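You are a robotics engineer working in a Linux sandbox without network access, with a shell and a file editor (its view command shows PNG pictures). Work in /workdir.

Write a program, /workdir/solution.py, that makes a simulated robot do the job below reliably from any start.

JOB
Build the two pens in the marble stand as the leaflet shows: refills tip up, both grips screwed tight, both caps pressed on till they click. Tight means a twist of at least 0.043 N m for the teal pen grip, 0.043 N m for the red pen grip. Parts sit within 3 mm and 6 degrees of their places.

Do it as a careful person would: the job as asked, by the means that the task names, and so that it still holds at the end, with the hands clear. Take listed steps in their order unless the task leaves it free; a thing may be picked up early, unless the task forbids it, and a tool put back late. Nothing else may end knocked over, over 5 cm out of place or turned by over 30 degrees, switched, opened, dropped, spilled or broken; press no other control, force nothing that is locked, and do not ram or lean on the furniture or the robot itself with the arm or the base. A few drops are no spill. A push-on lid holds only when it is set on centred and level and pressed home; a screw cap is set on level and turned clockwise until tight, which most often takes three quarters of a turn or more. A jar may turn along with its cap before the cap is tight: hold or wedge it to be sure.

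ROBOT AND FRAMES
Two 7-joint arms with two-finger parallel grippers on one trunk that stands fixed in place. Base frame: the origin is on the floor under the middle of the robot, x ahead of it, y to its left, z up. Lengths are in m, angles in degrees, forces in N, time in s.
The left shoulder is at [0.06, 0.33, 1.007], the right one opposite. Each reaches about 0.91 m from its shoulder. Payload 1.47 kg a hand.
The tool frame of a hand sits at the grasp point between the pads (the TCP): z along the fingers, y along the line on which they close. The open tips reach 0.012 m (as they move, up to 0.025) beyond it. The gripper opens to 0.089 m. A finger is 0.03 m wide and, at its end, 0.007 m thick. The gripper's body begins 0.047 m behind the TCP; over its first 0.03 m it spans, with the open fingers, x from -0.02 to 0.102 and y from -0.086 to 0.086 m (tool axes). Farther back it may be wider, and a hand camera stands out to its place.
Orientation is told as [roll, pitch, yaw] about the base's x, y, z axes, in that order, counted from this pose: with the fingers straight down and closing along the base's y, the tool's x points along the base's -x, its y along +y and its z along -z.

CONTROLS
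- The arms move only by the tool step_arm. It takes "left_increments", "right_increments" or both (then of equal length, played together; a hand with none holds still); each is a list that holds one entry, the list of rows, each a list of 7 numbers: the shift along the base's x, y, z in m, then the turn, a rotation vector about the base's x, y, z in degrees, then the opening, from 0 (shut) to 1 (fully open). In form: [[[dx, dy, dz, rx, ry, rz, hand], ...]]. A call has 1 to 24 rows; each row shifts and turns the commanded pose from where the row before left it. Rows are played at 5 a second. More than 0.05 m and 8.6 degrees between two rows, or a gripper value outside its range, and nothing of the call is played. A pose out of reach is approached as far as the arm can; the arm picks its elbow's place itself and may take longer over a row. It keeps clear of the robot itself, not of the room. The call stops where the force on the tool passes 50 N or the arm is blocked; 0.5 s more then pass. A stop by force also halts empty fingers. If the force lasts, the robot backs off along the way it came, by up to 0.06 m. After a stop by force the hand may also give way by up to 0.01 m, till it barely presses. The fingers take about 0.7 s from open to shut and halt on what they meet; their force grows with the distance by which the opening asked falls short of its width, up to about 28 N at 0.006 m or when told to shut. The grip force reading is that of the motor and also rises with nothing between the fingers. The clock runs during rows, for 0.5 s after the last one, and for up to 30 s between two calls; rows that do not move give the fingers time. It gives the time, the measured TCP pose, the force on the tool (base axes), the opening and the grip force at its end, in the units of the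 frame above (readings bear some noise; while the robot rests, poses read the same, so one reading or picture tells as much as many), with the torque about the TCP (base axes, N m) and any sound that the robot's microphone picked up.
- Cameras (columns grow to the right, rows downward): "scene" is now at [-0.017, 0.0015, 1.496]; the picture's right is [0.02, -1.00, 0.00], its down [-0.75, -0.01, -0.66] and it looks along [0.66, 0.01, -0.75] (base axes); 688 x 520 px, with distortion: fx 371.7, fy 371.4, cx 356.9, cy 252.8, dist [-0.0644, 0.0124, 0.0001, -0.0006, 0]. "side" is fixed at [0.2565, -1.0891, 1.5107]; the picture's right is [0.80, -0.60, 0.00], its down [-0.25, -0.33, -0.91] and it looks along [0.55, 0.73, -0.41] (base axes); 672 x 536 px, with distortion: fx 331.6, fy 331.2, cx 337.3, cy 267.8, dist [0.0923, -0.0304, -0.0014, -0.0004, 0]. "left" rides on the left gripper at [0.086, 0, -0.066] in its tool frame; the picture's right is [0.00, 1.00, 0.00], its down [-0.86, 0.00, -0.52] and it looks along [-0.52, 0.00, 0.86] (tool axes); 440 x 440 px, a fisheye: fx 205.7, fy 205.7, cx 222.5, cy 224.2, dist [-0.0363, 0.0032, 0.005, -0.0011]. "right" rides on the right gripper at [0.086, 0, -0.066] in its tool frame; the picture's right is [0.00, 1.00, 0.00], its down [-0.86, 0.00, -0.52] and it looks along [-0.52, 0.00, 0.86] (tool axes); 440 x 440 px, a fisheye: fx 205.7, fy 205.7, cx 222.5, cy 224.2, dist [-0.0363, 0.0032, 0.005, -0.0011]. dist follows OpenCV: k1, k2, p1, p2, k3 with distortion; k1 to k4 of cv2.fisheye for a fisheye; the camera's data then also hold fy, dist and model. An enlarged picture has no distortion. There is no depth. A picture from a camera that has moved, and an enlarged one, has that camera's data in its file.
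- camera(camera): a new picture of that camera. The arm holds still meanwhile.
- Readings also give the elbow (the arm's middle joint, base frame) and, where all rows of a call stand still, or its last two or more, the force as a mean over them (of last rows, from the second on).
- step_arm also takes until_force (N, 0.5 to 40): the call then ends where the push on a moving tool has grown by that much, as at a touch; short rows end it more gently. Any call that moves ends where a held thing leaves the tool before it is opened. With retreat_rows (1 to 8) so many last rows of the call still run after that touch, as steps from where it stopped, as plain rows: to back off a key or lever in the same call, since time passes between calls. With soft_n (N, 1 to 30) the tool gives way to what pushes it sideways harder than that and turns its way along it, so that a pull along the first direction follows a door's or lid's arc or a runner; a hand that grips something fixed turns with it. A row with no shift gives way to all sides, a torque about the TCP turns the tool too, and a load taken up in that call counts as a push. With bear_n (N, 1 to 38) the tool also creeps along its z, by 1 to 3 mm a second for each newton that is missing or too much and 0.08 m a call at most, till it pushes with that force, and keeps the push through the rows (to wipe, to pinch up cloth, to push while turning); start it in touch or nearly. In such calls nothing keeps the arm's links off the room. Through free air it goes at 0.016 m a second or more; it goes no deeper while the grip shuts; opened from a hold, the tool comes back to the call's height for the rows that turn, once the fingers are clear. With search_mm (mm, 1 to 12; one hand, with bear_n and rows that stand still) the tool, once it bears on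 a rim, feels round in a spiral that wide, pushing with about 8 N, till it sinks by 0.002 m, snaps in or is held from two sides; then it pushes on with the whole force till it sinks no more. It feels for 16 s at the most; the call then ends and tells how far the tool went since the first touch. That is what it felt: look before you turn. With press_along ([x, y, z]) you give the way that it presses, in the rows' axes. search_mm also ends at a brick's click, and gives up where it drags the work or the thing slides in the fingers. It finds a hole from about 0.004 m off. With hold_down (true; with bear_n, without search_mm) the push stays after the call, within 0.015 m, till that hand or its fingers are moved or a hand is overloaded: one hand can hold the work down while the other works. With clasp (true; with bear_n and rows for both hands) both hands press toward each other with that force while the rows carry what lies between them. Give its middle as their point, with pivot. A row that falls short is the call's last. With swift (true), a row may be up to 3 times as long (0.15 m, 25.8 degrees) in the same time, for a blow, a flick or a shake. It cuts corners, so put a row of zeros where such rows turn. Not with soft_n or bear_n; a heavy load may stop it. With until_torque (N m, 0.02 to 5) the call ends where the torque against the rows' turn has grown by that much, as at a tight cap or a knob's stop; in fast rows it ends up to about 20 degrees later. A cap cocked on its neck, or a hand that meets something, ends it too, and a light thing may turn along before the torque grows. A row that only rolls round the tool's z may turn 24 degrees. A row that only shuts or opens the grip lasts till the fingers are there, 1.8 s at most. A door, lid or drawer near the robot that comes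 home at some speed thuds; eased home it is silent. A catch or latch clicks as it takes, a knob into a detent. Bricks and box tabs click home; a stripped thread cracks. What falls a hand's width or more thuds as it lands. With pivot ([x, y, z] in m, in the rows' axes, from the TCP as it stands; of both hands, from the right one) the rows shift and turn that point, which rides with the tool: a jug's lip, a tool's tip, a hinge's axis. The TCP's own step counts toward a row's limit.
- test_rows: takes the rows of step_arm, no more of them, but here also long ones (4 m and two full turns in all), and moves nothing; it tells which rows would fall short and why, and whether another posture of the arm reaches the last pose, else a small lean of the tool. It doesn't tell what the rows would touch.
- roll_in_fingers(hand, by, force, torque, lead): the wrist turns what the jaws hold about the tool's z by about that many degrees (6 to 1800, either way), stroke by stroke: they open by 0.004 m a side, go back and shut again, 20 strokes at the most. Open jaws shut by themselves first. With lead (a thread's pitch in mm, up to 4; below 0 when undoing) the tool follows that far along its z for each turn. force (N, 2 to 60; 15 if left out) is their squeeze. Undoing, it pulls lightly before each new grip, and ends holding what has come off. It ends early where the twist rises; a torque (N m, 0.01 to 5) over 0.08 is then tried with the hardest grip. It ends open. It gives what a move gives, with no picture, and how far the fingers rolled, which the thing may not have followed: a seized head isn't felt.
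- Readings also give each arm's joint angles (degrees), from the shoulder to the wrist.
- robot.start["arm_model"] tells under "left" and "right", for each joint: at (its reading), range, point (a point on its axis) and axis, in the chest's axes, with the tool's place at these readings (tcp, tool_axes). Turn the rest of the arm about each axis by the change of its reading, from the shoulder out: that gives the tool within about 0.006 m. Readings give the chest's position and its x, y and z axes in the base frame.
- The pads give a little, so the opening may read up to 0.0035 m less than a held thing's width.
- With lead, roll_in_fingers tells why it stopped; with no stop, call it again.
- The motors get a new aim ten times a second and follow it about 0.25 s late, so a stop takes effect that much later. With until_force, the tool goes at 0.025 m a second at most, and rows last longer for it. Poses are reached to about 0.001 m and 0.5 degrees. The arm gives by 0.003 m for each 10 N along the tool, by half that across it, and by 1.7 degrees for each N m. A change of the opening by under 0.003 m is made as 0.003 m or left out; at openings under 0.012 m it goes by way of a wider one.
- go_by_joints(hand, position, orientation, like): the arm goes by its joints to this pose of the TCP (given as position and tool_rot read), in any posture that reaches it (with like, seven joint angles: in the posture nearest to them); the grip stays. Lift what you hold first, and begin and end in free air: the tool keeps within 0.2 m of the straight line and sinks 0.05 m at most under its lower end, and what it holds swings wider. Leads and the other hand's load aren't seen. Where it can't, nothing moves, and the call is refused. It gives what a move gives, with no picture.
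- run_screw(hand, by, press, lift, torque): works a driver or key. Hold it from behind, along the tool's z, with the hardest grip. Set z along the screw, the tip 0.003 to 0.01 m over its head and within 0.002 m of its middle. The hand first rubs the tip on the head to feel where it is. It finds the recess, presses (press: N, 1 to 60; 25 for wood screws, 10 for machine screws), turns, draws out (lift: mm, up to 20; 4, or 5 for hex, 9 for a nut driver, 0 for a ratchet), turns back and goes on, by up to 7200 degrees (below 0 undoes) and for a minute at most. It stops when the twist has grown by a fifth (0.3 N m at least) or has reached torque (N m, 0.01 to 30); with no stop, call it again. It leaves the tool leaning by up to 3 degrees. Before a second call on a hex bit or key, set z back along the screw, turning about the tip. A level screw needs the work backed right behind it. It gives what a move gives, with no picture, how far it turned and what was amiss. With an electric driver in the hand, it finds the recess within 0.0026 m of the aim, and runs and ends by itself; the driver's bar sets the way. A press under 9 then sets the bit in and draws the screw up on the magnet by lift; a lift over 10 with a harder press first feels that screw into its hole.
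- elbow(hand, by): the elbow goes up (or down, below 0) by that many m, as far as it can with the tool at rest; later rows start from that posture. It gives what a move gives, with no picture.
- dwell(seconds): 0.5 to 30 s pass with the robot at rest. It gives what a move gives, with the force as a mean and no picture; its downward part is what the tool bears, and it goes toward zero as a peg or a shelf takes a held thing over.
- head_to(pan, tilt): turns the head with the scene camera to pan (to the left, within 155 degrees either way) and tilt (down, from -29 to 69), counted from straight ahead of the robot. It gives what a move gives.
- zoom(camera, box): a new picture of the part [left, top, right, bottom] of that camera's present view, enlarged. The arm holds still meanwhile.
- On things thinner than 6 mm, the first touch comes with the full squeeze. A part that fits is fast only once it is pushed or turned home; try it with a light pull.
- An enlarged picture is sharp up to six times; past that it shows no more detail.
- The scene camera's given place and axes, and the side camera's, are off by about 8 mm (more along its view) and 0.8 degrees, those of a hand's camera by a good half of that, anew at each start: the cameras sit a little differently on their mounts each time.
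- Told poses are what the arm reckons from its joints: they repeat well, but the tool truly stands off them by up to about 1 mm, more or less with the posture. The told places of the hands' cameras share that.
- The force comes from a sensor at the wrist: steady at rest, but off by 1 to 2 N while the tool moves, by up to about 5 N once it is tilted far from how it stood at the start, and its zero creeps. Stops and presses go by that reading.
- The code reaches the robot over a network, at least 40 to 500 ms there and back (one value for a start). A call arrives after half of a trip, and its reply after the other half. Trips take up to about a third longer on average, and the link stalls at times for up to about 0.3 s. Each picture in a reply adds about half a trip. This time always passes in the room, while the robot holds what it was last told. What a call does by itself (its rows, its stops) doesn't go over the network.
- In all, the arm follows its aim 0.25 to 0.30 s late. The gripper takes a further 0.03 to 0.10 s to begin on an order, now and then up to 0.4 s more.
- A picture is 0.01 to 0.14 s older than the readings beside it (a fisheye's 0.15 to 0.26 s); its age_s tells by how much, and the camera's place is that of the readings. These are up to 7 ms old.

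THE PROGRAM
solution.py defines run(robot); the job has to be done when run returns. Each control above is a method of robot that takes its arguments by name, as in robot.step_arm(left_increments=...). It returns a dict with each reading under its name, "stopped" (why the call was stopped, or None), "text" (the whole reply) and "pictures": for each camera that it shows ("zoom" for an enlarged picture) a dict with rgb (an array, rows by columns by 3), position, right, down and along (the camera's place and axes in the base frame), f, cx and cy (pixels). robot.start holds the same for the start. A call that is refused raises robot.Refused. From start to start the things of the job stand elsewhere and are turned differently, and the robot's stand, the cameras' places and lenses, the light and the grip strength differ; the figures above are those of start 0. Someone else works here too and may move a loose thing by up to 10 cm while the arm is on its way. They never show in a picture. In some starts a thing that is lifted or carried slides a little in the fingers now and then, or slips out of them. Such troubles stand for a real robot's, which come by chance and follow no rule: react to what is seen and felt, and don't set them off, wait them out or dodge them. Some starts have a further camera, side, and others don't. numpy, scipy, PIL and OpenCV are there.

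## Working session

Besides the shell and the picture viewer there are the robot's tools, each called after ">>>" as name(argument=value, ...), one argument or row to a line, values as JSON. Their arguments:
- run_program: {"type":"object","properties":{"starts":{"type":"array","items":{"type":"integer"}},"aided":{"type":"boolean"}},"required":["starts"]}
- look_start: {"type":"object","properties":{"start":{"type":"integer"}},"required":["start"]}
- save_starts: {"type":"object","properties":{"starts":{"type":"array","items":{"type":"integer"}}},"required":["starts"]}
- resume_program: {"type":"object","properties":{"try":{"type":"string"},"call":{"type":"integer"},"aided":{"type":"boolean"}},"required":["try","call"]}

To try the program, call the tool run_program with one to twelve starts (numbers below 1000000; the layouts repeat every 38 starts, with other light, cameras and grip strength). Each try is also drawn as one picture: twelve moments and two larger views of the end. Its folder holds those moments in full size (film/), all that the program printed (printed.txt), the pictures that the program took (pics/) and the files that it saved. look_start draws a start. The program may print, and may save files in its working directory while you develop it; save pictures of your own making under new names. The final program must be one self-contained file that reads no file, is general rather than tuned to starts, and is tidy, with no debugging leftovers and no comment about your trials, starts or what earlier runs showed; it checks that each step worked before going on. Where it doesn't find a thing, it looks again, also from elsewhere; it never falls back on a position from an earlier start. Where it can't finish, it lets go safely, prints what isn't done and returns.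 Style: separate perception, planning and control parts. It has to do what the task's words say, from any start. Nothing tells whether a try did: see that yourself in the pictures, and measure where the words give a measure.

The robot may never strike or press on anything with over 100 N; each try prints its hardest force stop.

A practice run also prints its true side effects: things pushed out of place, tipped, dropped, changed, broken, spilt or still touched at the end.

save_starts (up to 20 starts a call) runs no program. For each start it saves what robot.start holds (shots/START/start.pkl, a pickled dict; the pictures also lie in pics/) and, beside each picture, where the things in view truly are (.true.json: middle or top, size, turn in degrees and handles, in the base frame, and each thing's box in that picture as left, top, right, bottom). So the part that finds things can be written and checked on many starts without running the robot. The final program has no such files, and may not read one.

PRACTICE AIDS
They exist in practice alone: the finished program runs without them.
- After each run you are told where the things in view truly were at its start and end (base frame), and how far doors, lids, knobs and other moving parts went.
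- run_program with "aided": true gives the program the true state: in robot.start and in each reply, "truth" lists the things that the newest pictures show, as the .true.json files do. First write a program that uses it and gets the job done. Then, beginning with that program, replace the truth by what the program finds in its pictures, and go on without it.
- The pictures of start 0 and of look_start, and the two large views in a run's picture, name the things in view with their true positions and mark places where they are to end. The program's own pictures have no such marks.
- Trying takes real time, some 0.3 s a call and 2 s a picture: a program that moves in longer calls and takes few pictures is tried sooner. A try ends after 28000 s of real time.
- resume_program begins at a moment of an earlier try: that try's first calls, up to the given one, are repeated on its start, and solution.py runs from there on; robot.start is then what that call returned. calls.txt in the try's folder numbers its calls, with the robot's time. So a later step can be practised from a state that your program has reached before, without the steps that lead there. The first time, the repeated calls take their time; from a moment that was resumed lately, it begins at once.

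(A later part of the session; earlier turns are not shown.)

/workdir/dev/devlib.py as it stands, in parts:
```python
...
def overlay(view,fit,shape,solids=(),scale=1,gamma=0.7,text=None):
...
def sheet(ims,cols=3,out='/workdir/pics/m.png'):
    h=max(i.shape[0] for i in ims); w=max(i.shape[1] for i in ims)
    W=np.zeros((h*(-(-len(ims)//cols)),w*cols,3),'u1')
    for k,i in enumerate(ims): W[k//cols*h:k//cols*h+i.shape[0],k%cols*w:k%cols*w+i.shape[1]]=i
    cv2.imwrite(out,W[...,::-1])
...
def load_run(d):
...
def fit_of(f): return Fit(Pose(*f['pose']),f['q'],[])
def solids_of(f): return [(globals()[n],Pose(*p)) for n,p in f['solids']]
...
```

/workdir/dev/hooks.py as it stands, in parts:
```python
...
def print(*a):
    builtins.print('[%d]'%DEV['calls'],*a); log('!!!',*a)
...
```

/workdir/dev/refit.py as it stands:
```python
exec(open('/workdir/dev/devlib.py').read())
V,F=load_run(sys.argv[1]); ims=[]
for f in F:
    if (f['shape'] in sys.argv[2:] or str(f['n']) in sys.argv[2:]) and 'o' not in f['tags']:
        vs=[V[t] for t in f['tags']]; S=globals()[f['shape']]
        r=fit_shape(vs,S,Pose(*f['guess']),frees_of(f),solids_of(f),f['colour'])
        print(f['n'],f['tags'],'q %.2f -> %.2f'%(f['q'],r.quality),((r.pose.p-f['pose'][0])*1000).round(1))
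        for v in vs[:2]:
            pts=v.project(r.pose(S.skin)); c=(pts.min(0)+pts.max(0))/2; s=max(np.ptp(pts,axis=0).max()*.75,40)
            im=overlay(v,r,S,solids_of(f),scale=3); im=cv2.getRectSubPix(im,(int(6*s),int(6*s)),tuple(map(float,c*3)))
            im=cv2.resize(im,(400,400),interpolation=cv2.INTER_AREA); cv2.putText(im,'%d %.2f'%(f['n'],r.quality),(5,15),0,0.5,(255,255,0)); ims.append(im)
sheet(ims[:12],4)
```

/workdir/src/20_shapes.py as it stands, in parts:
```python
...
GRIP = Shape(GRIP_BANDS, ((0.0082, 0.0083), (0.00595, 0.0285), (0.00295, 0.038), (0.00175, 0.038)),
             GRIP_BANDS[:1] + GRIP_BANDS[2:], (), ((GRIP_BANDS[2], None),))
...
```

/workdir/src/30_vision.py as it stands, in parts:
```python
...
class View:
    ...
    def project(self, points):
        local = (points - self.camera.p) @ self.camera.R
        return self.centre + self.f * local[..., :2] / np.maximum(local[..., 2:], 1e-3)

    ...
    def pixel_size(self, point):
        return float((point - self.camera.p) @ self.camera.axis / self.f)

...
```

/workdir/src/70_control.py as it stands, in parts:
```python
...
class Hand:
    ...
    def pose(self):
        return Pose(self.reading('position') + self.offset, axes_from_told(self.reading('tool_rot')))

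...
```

```bash
cd /workdir && grep -h 'search_mm' runs/026*/log.txt | sed 's/.*op [0-9.]* q \[[^]]*\]//' | cut -c1-230 | sed 's/[0-9]\+/N/g' | sort | uniq -c; python3 dev/refit.py 026_start77 139 140 && cat > dev/a18.py <<'EOF'
exec(open('/workdir/dev/devlib.py').read())
ims=[]
for run,n in (('026_start77',139),('026_start122',131)):
    V,F=load_run(run); f=[f for f in F if f['n']==n][0]; v=V[f['tags'][0]]
    r=fit_of(f); pts=v.project(r.pose(GRIP.skin)); c=(pts.min(0)+pts.max(0))/2; s=np.ptp(pts,axis=0).max()*.6
    im=overlay(v,r,GRIP,solids_of(f),scale=6); im=cv2.getRectSubPix(im,(int(12*s),int(12*s)),tuple(map(float,c*6))); ims.append(cv2.resize(im,(800,800),interpolation=cv2.INTER_AREA)); print(v.pixel_size(r.pose.p))
sheet(ims,2)
EOF
python3 dev/a18.py
```

```text
      1  
      2  {'stopped': 'stopped in row N (left hand): it sank and bears again, or is held from two sides; the commanded pose is now th', 'the left tool went since the first touch': [-N.N, -N.N, -N.N]}
      2  {'stopped': 'stopped in row N (left hand): it sank and bears again, or is held from two sides; the commanded pose is now th', 'the left tool went since the first touch': [-N.N, N.N, -N.N]}
      1  {'stopped': 'stopped in row N (left hand): it sank and bears again, or is held from two sides; the commanded pose is now th', 'the left tool went since the first touch': [-N.N, N.N, N.N]}
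      2  {'stopped': 'stopped in row N (left hand): it sank and bears again, or is held from two sides; the commanded pose is now th', 'the left tool went since the first touch': [N.N, -N.N, -N.N]}
      1  {'stopped': 'stopped in row N (left hand): it sank and bears again, or is held from two sides; the commanded pose is now th', 'the left tool went since the first touch': [N.N, N.N, -N.N]}
      1  {'stopped': 'stopped in row N (right hand): it sank and bears again, or is held from two sides; the commanded pose is now t', 'the right tool went since the first touch': [-N.N, -N.N, -N.N]}
      1  {'stopped': 'stopped in row N (right hand): it sank and bears again, or is held from two sides; the commanded pose is now t', 'the right tool went since the first touch': [-N.N, N.N, -N.N]}
      1  {'the left tool went since the first touch': [-N.N, -N.N, -N.N]}
      1  {'the left tool went since the first touch': [-N.N, N.N, -N.N]}
139 [272] q 0.60 -> 0.60 [0. 0. 0.]
140 [272] q 0.77 -> 0.77 [0. 0. 0.]
0.0001984721940181761
0.00019543884968730956
```

View /workdir/pics/m.png

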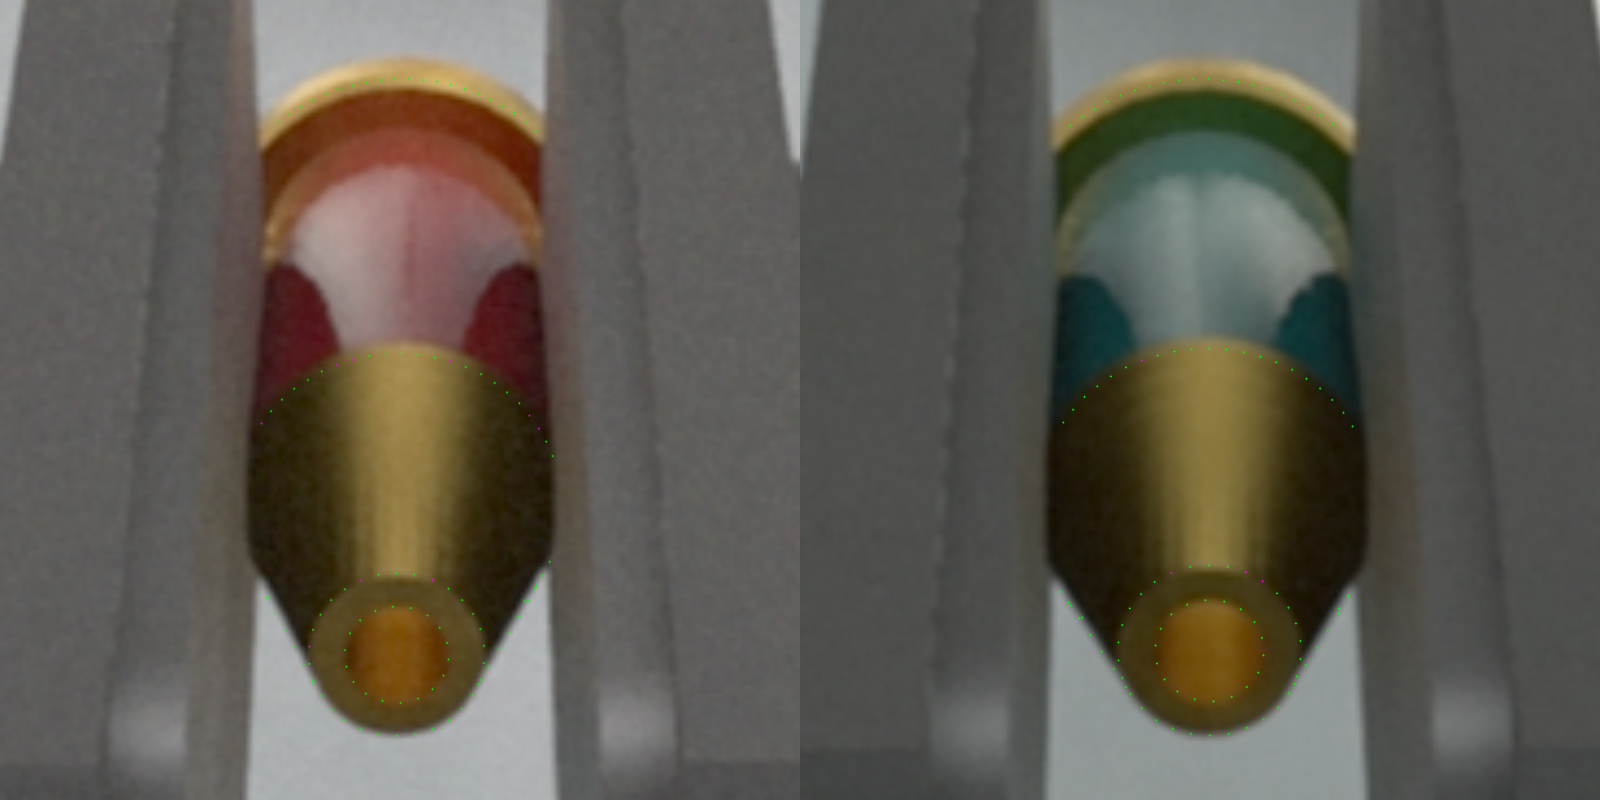

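```bash
cd /workdir; wc -l src/*
```

```text
    18 src/00_head.py
   133 src/10_geometry.py
   207 src/20_shapes.py
   126 src/25_world.py
   257 src/30_vision.py
   267 src/40_survey.py
    88 src/45_closeup.py
    70 src/50_kinematics.py
   340 src/60_planning.py
   155 src/70_control.py
   212 src/75_workshop.py
   307 src/80_job.py
  2180 total
```

```bash
cd /workdir; cat src/00_head* src/10_geometry* src/20_shapes* src/25_world*
```

```text
"""Builds two rollerball pens in the marble stand, following the leaflet.

Barrels, rings, refills, grips and caps are found with the hand cameras, which calibrate
themselves on the stand's sockets. The file runs from geometry through perception, planning
and control to the job itself. Lengths are in m and angles in degrees.
"""
import collections
import contextlib
import copy
import itertools
from dataclasses import dataclass, field, replace
from functools import cached_property

import cv2
import numpy as np
from scipy.optimize import least_squares
from scipy.spatial.transform import Rotation


# ======================================================================================
# Geometry
# ======================================================================================

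EX, EY, UP = np.eye(3)
SIDES = ('left', 'right')
COLOURS = ('teal', 'red')


class Trouble(Exception):
    """A step did not work out."""


def unit(v):
    v = np.asarray(v, float)
    return v / np.maximum(np.linalg.norm(v, axis=-1, keepdims=True), 1e-12)


def ramp(values, low, high):
    return np.clip((values - low) / (high - low), 0, 1)


def cheapest(options):
    """Of (cost, ...) options the one with the least finite cost, or None."""
    return min((option for option in options if np.isfinite(option[0])), key=lambda option: option[0], default=None)


def turn(vector):
    """The rotation matrix (or matrices) of a rotation vector in degrees."""
    return Rotation.from_rotvec(np.asarray(vector, float), degrees=True).as_matrix()


def turn_vector(matrix):
    return Rotation.from_matrix(matrix).as_rotvec(degrees=True)


def wrap(angle, period=360.0):
    return (angle + period / 2) % period - period / 2


def heading(v):
    return float(np.degrees(np.arctan2(v[1], v[0])))


def level(angle):
    """The level unit vector with this heading."""
    return np.array([np.cos(np.radians(angle)), np.sin(np.radians(angle)), 0.0])


def angle_between(a, b):
    return float(np.degrees(np.arccos(np.clip(unit(a) @ unit(b), -1, 1))))


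def swing(a, b):
    """The smallest rotation that takes direction a to direction b."""
    return turn(unit(np.cross(a, b)) * angle_between(a, b))


def apart(a, b):
    """The level distance between two points."""
    return float(np.hypot(a[0] - b[0], a[1] - b[1]))


@dataclass(frozen=True)
class Pose:
    p: np.ndarray
    R: np.ndarray = field(default_factory=lambda: np.eye(3))

    def __matmul__(self, other):
        return Pose(self.p + self.R @ other.p, self.R @ other.R)

    def __call__(self, points):
        return np.asarray(points, float) @ self.R.T + self.p

    @property
    def inverse(self):
        return Pose(-self.R.T @ self.p, self.R.T)

    @property
    def axis(self):
        return self.R[:, 2]

    @property
    def yaw(self):
        return heading(self.R[:, 0])

    def at(self, height):
        """The point so far along the z axis."""
        return self.p + height * self.axis

    def shifted(self, shift):
        return Pose(self.p + shift, self.R)

    def turned(self, rotation, about):
        return Pose(about + rotation @ (self.p - about), rotation @ self.R)

    def toward(self, other, share):
        rotation = turn(share * turn_vector(other.R @ self.R.T))
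        return Pose(self.p + share * (other.p - self.p), rotation @ self.R)

    def gap(self, other):
        """Distance and angle to another pose."""
        return (float(np.linalg.norm(other.p - self.p)),
                float(np.linalg.norm(turn_vector(other.R @ self.R.T))))


def upright(point, yaw=0.0):
    return Pose(np.array(point, float), turn(UP * yaw))


def lying(point, axis):
    """A pose with its z axis along a direction, its y axis level and its x axis downward."""
    left = unit(np.cross(UP, axis))
    return Pose(np.array(point, float), np.array([np.cross(left, unit(axis)), left, unit(axis)]).T)


def tool_axes(azimuth, tilt):
    """Tool axes with the fingers leaning from straight down toward a heading, the camera on
    the upper side and the closing line level."""
    return turn(UP * azimuth) @ turn(-EY * tilt) @ np.diag([1.0, -1.0, -1.0])


TOLD_ZERO = np.diag([-1.0, 1.0, -1.0])


def axes_from_told(angles):
    return Rotation.from_euler('xyz', angles, degrees=True).as_matrix() @ TOLD_ZERO


def told_from_axes(axes):
    return Rotation.from_matrix(axes @ TOLD_ZERO.T).as_euler('xyz', degrees=True).tolist()

# ======================================================================================
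# Shapes of the things and of the gripper
# ======================================================================================

@dataclass(frozen=True)
class Band:
    """A slice of a thing along its z axis: a cone or tube, round or hexagonal."""
    z0: float
    z1: float
    r0: float
    r1: float
    bore: float = 0.0
    hexagonal: bool = False

    def contains(self, points):
        x, y, z = np.moveaxis(points, -1, 0)
        radius = np.hypot(x, y)
        outward = np.maximum(abs(y), 0.5 * abs(y) + 0.866 * abs(x)) if self.hexagonal else radius
        limit = self.r0 + (self.r1 - self.r0) * (z - self.z0) / (self.z1 - self.z0)
        return (z > self.z0) & (z < self.z1) & (outward < limit - 1e-4) & (radius >= self.bore)

    def skin(self, spacing=0.004):
        shares = np.linspace(0, 1, 2 + int((self.z1 - self.z0) / spacing))
        around = np.array([level(a) * (1.155 if self.hexagonal and a % 60 == 0 else 1) for a in range(0, 360, 30)])
        return np.vstack([(self.r0 + s * (self.r1 - self.r0)) * around + (self.z0 + s * (self.z1 - self.z0)) * UP
                          for s in shares])


@dataclass(frozen=True)
class Block:
    """A box between two corners."""
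    low: tuple
    high: tuple

    def contains(self, points):
        return np.all((points > np.array(self.low) + 2e-4) & (points < np.array(self.high) - 2e-4), axis=-1)

    def skin(self, spacing=0.005):
        x, y, z = (np.linspace(a, b, 2 + int((b - a) / spacing)) for a, b in zip(self.low, self.high))
        grid = np.stack(np.meshgrid(x, y, z, indexing='ij'), -1)
        inside = np.zeros(grid.shape[:3], bool)
        inside[1:-1, 1:-1, :-1] = True
        return grid[~inside]

    def outline(self):
        """The edges round the top."""
        (x0, y0, _), (x1, y1, z) = self.low, self.high
        return polygon([(x0, y0, z), (x1, y0, z), (x1, y1, z), (x0, y1, z)])

    def uprights(self):
        return tuple((np.r_[corner[:2], self.low[2]], corner) for corner, _ in self.outline())


@dataclass(frozen=True, eq=False)
class Shape:
    """A thing in its own frame. A part has its origin at its foot, and its z axis points to
    the end that is on top in the finished pen."""
    body: tuple
    circles: tuple = ()     # (radius, height[, x, y]) of round edges that show in a picture
    flanks: tuple = ()      # bands whose outline shows in a picture
    lines: tuple = ()       # (start, end) of straight edges that show in a picture
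    painted: tuple = ()     # (band, tint) of what is coloured; no tint stands for the pen's colour

    def contains(self, points):
        return np.any([piece.contains(points) for piece in self.body], axis=0)

    @cached_property
    def skin(self):
        """Points spread over the outside."""
        return np.vstack([piece.skin() for piece in self.body])

    @cached_property
    def length(self):
        return float(self.skin[:, 2].max())

    def edges(self, eye, spacing):
        """Points and tangents of the edges, as seen from an eye in the thing's frame."""
        points, tangents = [], []
        for radius, height, *middle in self.circles:
            a = np.linspace(0, 2 * np.pi, int(np.clip(2 * np.pi * radius / spacing, 12, 100)), False)
            points.append(np.c_[radius * np.cos(a), radius * np.sin(a), 0 * a] + [*(middle or (0, 0)), height])
            tangents.append(np.c_[-np.sin(a), np.cos(a), 0 * a])
        lines = list(self.lines)
        for band in self.flanks:
            slope = (band.r1 - band.r0) / (band.z1 - band.z0)
            cosine = (band.r0 + slope * (eye[2] - band.z0)) / max(np.hypot(*eye[:2]), 1e-9)
            if abs(cosine) < 1:
                for sign in (-1, 1):
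                    out = level(heading(eye) + sign * np.degrees(np.arccos(cosine)))
                    lines.append((band.r0 * out + band.z0 * UP, band.r1 * out + band.z1 * UP))
        for start, end in lines:
            seen_length = np.linalg.norm(np.cross(end - start, unit(eye - (start + end) / 2)))
            count = int(np.clip(seen_length / spacing, 2, 40))
            points.append(start + np.outer((np.arange(count) + 0.5) / count, end - start))
            tangents.append(np.tile(unit(end - start), (count, 1)))
        return np.vstack(points), np.vstack(tangents)

    def paint(self, eye, colour):
        """(tint, points that face the eye) for each coloured band."""
        return [(tint or colour, np.array([1.02 * band.r0 * level(heading(eye) + a) + z * UP for a in (-40, -20, 20, 40)
                                           for z in np.linspace(band.z0, band.z1, 9)[1:-1]]))
                for band, tint in self.painted]


def polygon(corners):
    corners = np.array(corners, float)
    return tuple(zip(corners, np.roll(corners, -1, axis=0)))


def hexagon(apothem, height):
    return polygon([apothem / 0.866 * level(60 * k) + height * UP for k in range(6)])


SHOULDER = 0.088            # height of a barrel's shoulder, on which the ring rests
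HEX_BODY = Band(0, SHOULDER, 0.0085, 0.0085, hexagonal=True)
NECK = Band(SHOULDER, 0.096, 0.0068, 0.0068, 0.0053)
NECK_RIMS = ((0.00533, NECK.z1), (0.00625, NECK.z1))
BARREL = Shape((HEX_BODY, NECK), NECK_RIMS, (NECK,),
               hexagon(0.0085, SHOULDER) + hexagon(0.0085, 0)
               + tuple((a, a + SHOULDER * UP) for a, _ in hexagon(0.0085, 0)), ((HEX_BODY, None),))
BARREL_TOP = Shape(BARREL.body, NECK_RIMS, (), hexagon(0.0085, SHOULDER))
NECK_TOP = Shape(BARREL.body, NECK_RIMS)

RING_BAND = Band(0, 0.008, 0.0093, 0.0093, 0.0075)
RING = Shape((RING_BAND,), ((0.0093, 0.008), (0.0075, 0.008), (0.0093, 0.0)), (RING_BAND,))

REFILL_BANDS = (Band(0, 0.103, 0.003, 0.003), Band(0.103, 0.107, 0.003, 0.0012),
                Band(0.107, 0.123, 0.0012, 0.0012), Band(0.123, 0.126, 0.0012, 0.0005))
REFILL = Shape(REFILL_BANDS, ((0.003, 0.0), (0.003, 0.006)), REFILL_BANDS, (), ((Band(0, 0.006, 0.003, 0.003), 'blue'),))

GRIP_BANDS = (Band(0, 0.007, 0.005, 0.005), Band(0.007, 0.0085, 0.0082, 0.0082),
              Band(0.0085, 0.0285, 0.00595, 0.00595), Band(0.0285, 0.038, 0.00595, 0.00295))
GRIP = Shape(GRIP_BANDS, ((0.0082, 0.0083), (0.00595, 0.0285), (0.00295, 0.038), (0.00175, 0.038)),
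             GRIP_BANDS[:1] + GRIP_BANDS[2:], (), ((GRIP_BANDS[2], None),))

CAP_BANDS = (Band(0, 0.044, 0.0084, 0.0084), Band(0.044, 0.0465, 0.0084, 0.0084), Band(0.0465, 0.048, 0.0084, 0.005))
CAP = Shape(CAP_BANDS, ((0.0084, 0.0), (0.0084, 0.044), (0.0084, 0.0465)), CAP_BANDS[:1], (),
            ((CAP_BANDS[0], None), (CAP_BANDS[1], 'gold')))
CLIP_BAR = Block((0.0085, -0.00175, 0.013), (0.0106, 0.00175, 0.0455))      # on the cap's +x side
CLIP = Shape(CAP_BANDS + (CLIP_BAR,), (), (), CLIP_BAR.outline() + CLIP_BAR.uprights()[1:3])

# The stand, rack, board and leaflet have their origins on the table and x toward their backs.
STAND_TOP = 0.040
SOCKET_FLOOR = 0.008
SOCKET_PLACES = {'teal': 0.045 * EY, 'red': -0.045 * EY}
COLLAR = 0.015
STAND_BLOCK = Block((-0.040, -0.085, 0), (0.040, 0.085, STAND_TOP))
STAND = Shape((STAND_BLOCK,), tuple((COLLAR, STAND_TOP, *p[:2]) for p in SOCKET_PLACES.values()), (),
              STAND_BLOCK.outline())
SOCKET = Shape((Band(-0.001, 0, COLLAR, COLLAR, COLLAR),), ((COLLAR, 0.0),), (), hexagon(0.0088, 0))

RACK_BLOCK = Block((-0.080, -0.048, 0), (0.080, 0.048, 0.028))
RACK = Shape((RACK_BLOCK,), (), (), RACK_BLOCK.outline())

PEG_TOPS = tuple((x, y, z) for x, z in ((-0.030, 0.015), (0.030, 0.024)) for y in (-0.026, 0.026))
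BOARD_BLOCK = Block((-0.055, -0.048, 0), (0.055, 0.048, 0.012))
BOARD = Shape((BOARD_BLOCK, *(Block((x - 0.005, y - 0.005, 0.012), (x + 0.005, y + 0.005, z)) for x, y, z in PEG_TOPS)),
              tuple((0.0055, z, x, y) for x, y, z in PEG_TOPS), (), BOARD_BLOCK.outline())

LEAFLET_TOP = np.array([0.13, 0, 0.265])    # the sheet leans back from its lower edge to here
LEAFLET_CORNERS = [-0.21 * EY + 0.6 * LEAFLET_TOP, -0.21 * EY, 0.21 * EY, 0.21 * EY + 0.6 * LEAFLET_TOP]
LEAFLET_SHEET = np.array([s * LEAFLET_TOP + y * EY for s in np.linspace(0, 1, 21) for y in np.linspace(-0.21, 0.21, 36)])
LEAFLET = Shape((Block((0, -0.21, 0), (0.193, 0.21, 0.001)),), (), (), polygon(LEAFLET_CORNERS)[:3])

FULL_OPENING = 0.089
PAD_HALF_WIDTH = 0.016
CAMERA_MOUNT = Pose(np.array([0.086, 0, -0.066]),
                    np.array([[0, 1, 0], [-0.8562, 0, -0.5167], [-0.5167, 0, 0.8562]]).T)


def tip_reach(opening):
    """How far the finger tips stand beyond the TCP; the linkage swings them as they open."""
    return np.sqrt(0.055 ** 2 - (opening / 2 - 0.009) ** 2) - 0.030


def gripper_boxes(opening):
    """The hand as boxes (low corner, high corner) in the tool frame, mirrored in y."""
    pad, tip = opening / 2, tip_reach(opening)
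    knuckle = 0.062 + 0.27 * opening
    return np.array([
        [(-0.016, pad, tip - 0.010), (0.016, pad + 0.007, tip)],
        [(-0.016, pad, tip - 0.042), (0.016, pad + 0.013, tip - 0.010)],
        [(-0.014, pad + 0.002, -0.047), (0.014, pad + 0.022, tip - 0.042)],
        [(-0.014, pad + 0.002, -0.050), (0.014, knuckle - 0.012, tip - 0.052)],
        [(-0.014, 0.030, -0.085), (0.014, knuckle, tip - 0.062)],
        [(-0.020, 0, -0.062), (0.030, 0.052, -0.047)],
        [(-0.026, 0, -0.085), (0.034, 0.052, -0.062)],
        [(-0.038, 0, -0.160), (0.038, 0.052, -0.085)],
        [(-0.056, 0, -0.127), (-0.030, 0.019, -0.083)],
        [(0.030, 0, -0.130), (0.080, 0.010, -0.070)],
        [(0.068, 0, -0.098), (0.110, 0.020, -0.058)],
        [(-0.050, 0, -0.300), (0.050, 0.050, -0.160)]])


def box_distances(points, boxes):
    """Distances of tool-frame points from each of the mirrored boxes."""
    points = np.array(points, np.float32)
    points[..., 1] = abs(points[..., 1])
    boxes = boxes.astype(np.float32)
    squares = sum(np.maximum(np.maximum(boxes[:, 0, k] - points[..., k, None], points[..., k, None] - boxes[:, 1, k]), 0) ** 2
                  for k in range(3))
    return np.sqrt(squares)


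def box_corners(boxes):
    return np.array([(x, side * y, z) for box in boxes for x in box[:, 0] for y in box[:, 1]
                     for z in box[:, 2] for side in (-1, 1)])


# ======================================================================================
# What is known of the parts and where things are
# ======================================================================================

@dataclass(frozen=True, eq=False)
class Kind:
    """One kind of pen part. Heights in the pen count from the socket's floor."""
    name: str
    shape: Shape
    widths: tuple           # least and most between the pads
    seat: float             # height of its foot in the finished pen
    entry: float            # height at which its foot meets the pen on the way down
    engaged: float          # with its foot lower than this it may be let go
    pad_limit: float        # the pads that bring it have to stay above this height
    standing_holds: tuple   # heights on the part for the pads' lowest corner, the best first
    lying_holds: tuple      # the same for the middle of the pads, when it lies
    coloured: bool = False
    slot: tuple = ()        # x and z of its foot in the rack
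    travel: float = 0.0     # how far above its seat it rests until it is screwed or pressed

    @property
    def radius(self):
        return self.widths[0] / 2


BARRELS = Kind('barrel', BARREL, (0.017, 0.0197), 0.0, 0.032, 0.014, 0.035, (0.067, 0.076, 0.052),
               (0.066, 0.054, 0.042), True, (0.055, 0.006))
RINGS = Kind('ring', RING, (0.0186, 0.019), SHOULDER, NECK.z1, 0.0925, 0.089, (0.0015,), (0.014,))
REFILLS = Kind('refill', REFILL, (0.006, 0.006), 0.005, NECK.z1, 0.060, 0.0975, (0.088, 0.075),
               (0.086, 0.072, 0.058), False, (0.0, 0.006))
GRIPS = Kind('grip', GRIP, (0.0115, 0.0122), 0.089, 0.131, 0.0945, 0.0975, (0.011,), (0.027, 0.031), True,
             (-0.055, 0.021), 0.003)
CAPS = Kind('cap', CAP, (0.017, 0.0192), 0.098, 0.131, 0.116, 0.0975, (0.016,),
            (0.026, 0.021, 0.031, 0.016, 0.036, 0.011, 0.040, 0.006, 0.044, 0.002, 0.048), True, (), 0.002)
KINDS = (BARRELS, RINGS, REFILLS, GRIPS, CAPS)      # in the leaflet's order
RACK_COLUMNS = (0.026, -0.026)


@dataclass(eq=False)
class Part:
    kind: Kind
    colour: str             # None for rings and refills, which suit either pen
    pose: Pose

    @property
    def middle(self):
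        return self.pose.at(self.kind.shape.length / 2)

    @property
    def stands(self):
        return self.pose.axis[2] > 0.8

    @property
    def skin(self):
        return self.pose(self.kind.shape.skin)


class Scene:
    """The poses of the things on the table; None for one that has not been seen."""

    def __init__(self):
        self.stand = self.leaflet = self.rack = self.board = None
        self.loose, self.in_hand = [], []
        self.pens = {colour: [] for colour in COLOURS}
        self.failed_grasps = []

    @property
    def table(self):
        return self.stand.p[2]

    def in_pen(self, colour, height):
        """The pose of a part whose foot is at this height in a pen."""
        return self.stand @ upright(SOCKET_PLACES[colour] + (SOCKET_FLOOR + height) * UP)

    def move_stand(self, pose):
        for part in itertools.chain(*self.pens.values()):
            part.pose = pose @ self.stand.inverse @ part.pose
        self.stand = pose

    def has(self, kind, colour):
        return any(part.kind is kind for part in self.pens[colour])

    def supply(self, kind, colour):
        return [part for part in self.loose if part.kind is kind and part.colour in (colour, None)]

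    def missing(self, kind, colour=None):
        """How many parts of a kind, or of that colour, are neither in a pen, nor in a hand, nor found."""
        pens = [colour] if colour else COLOURS
        found = [part for part in self.loose + self.in_hand if part.kind is kind and (not colour or part.colour == colour)]
        return sum(not self.has(kind, pen) for pen in pens) - len(found)

    def with_part(self, old, new):
        """A copy of the scene in which one loose part is another."""
        scene = copy.copy(self)
        scene.loose = [new if part is old else part for part in self.loose]
        return scene

    def fixtures(self):
        return [(shape, pose) for shape, pose in ((STAND, self.stand), (RACK, self.rack), (BOARD, self.board)) if pose]

    def solids(self, without=()):
        parts = self.loose + [part for pen in self.pens.values() for part in pen]
        return self.fixtures() + [(part.kind.shape, part.pose) for part in parts if part not in without]

    def leaflet_sheet(self):
        """Points on the leaflet; while it is unseen, wherever it may be behind the stand."""
        if self.leaflet:
            return self.leaflet(LEAFLET_SHEET)
        return self.stand(LEAFLET_SHEET + 0.06 * EX)

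    def obstacles(self, without=()):
        return np.vstack([pose(shape.skin) for shape, pose in self.solids(without)] + [self.leaflet_sheet()])

    def ceiling(self):
        """The height above which nothing but the leaflet stands, even with the next parts in the pens."""
        coming = KINDS[:1 + max(2, *map(len, self.pens.values()))]
        return max([pose(shape.skin)[:, 2].max() for shape, pose in self.solids()]
                   + [self.table + SOCKET_FLOOR + kind.seat + kind.travel + kind.shape.length for kind in coming])

    def support(self, point):
        """The height of what a thing at this place would rest on."""
        tops = [shape.body[0].high[2] for shape, pose in self.fixtures()
                if shape.body[0].contains(np.r_[pose.inverse(point)[:2], 0.005])]
        return self.table + max(tops, default=0.0)
```

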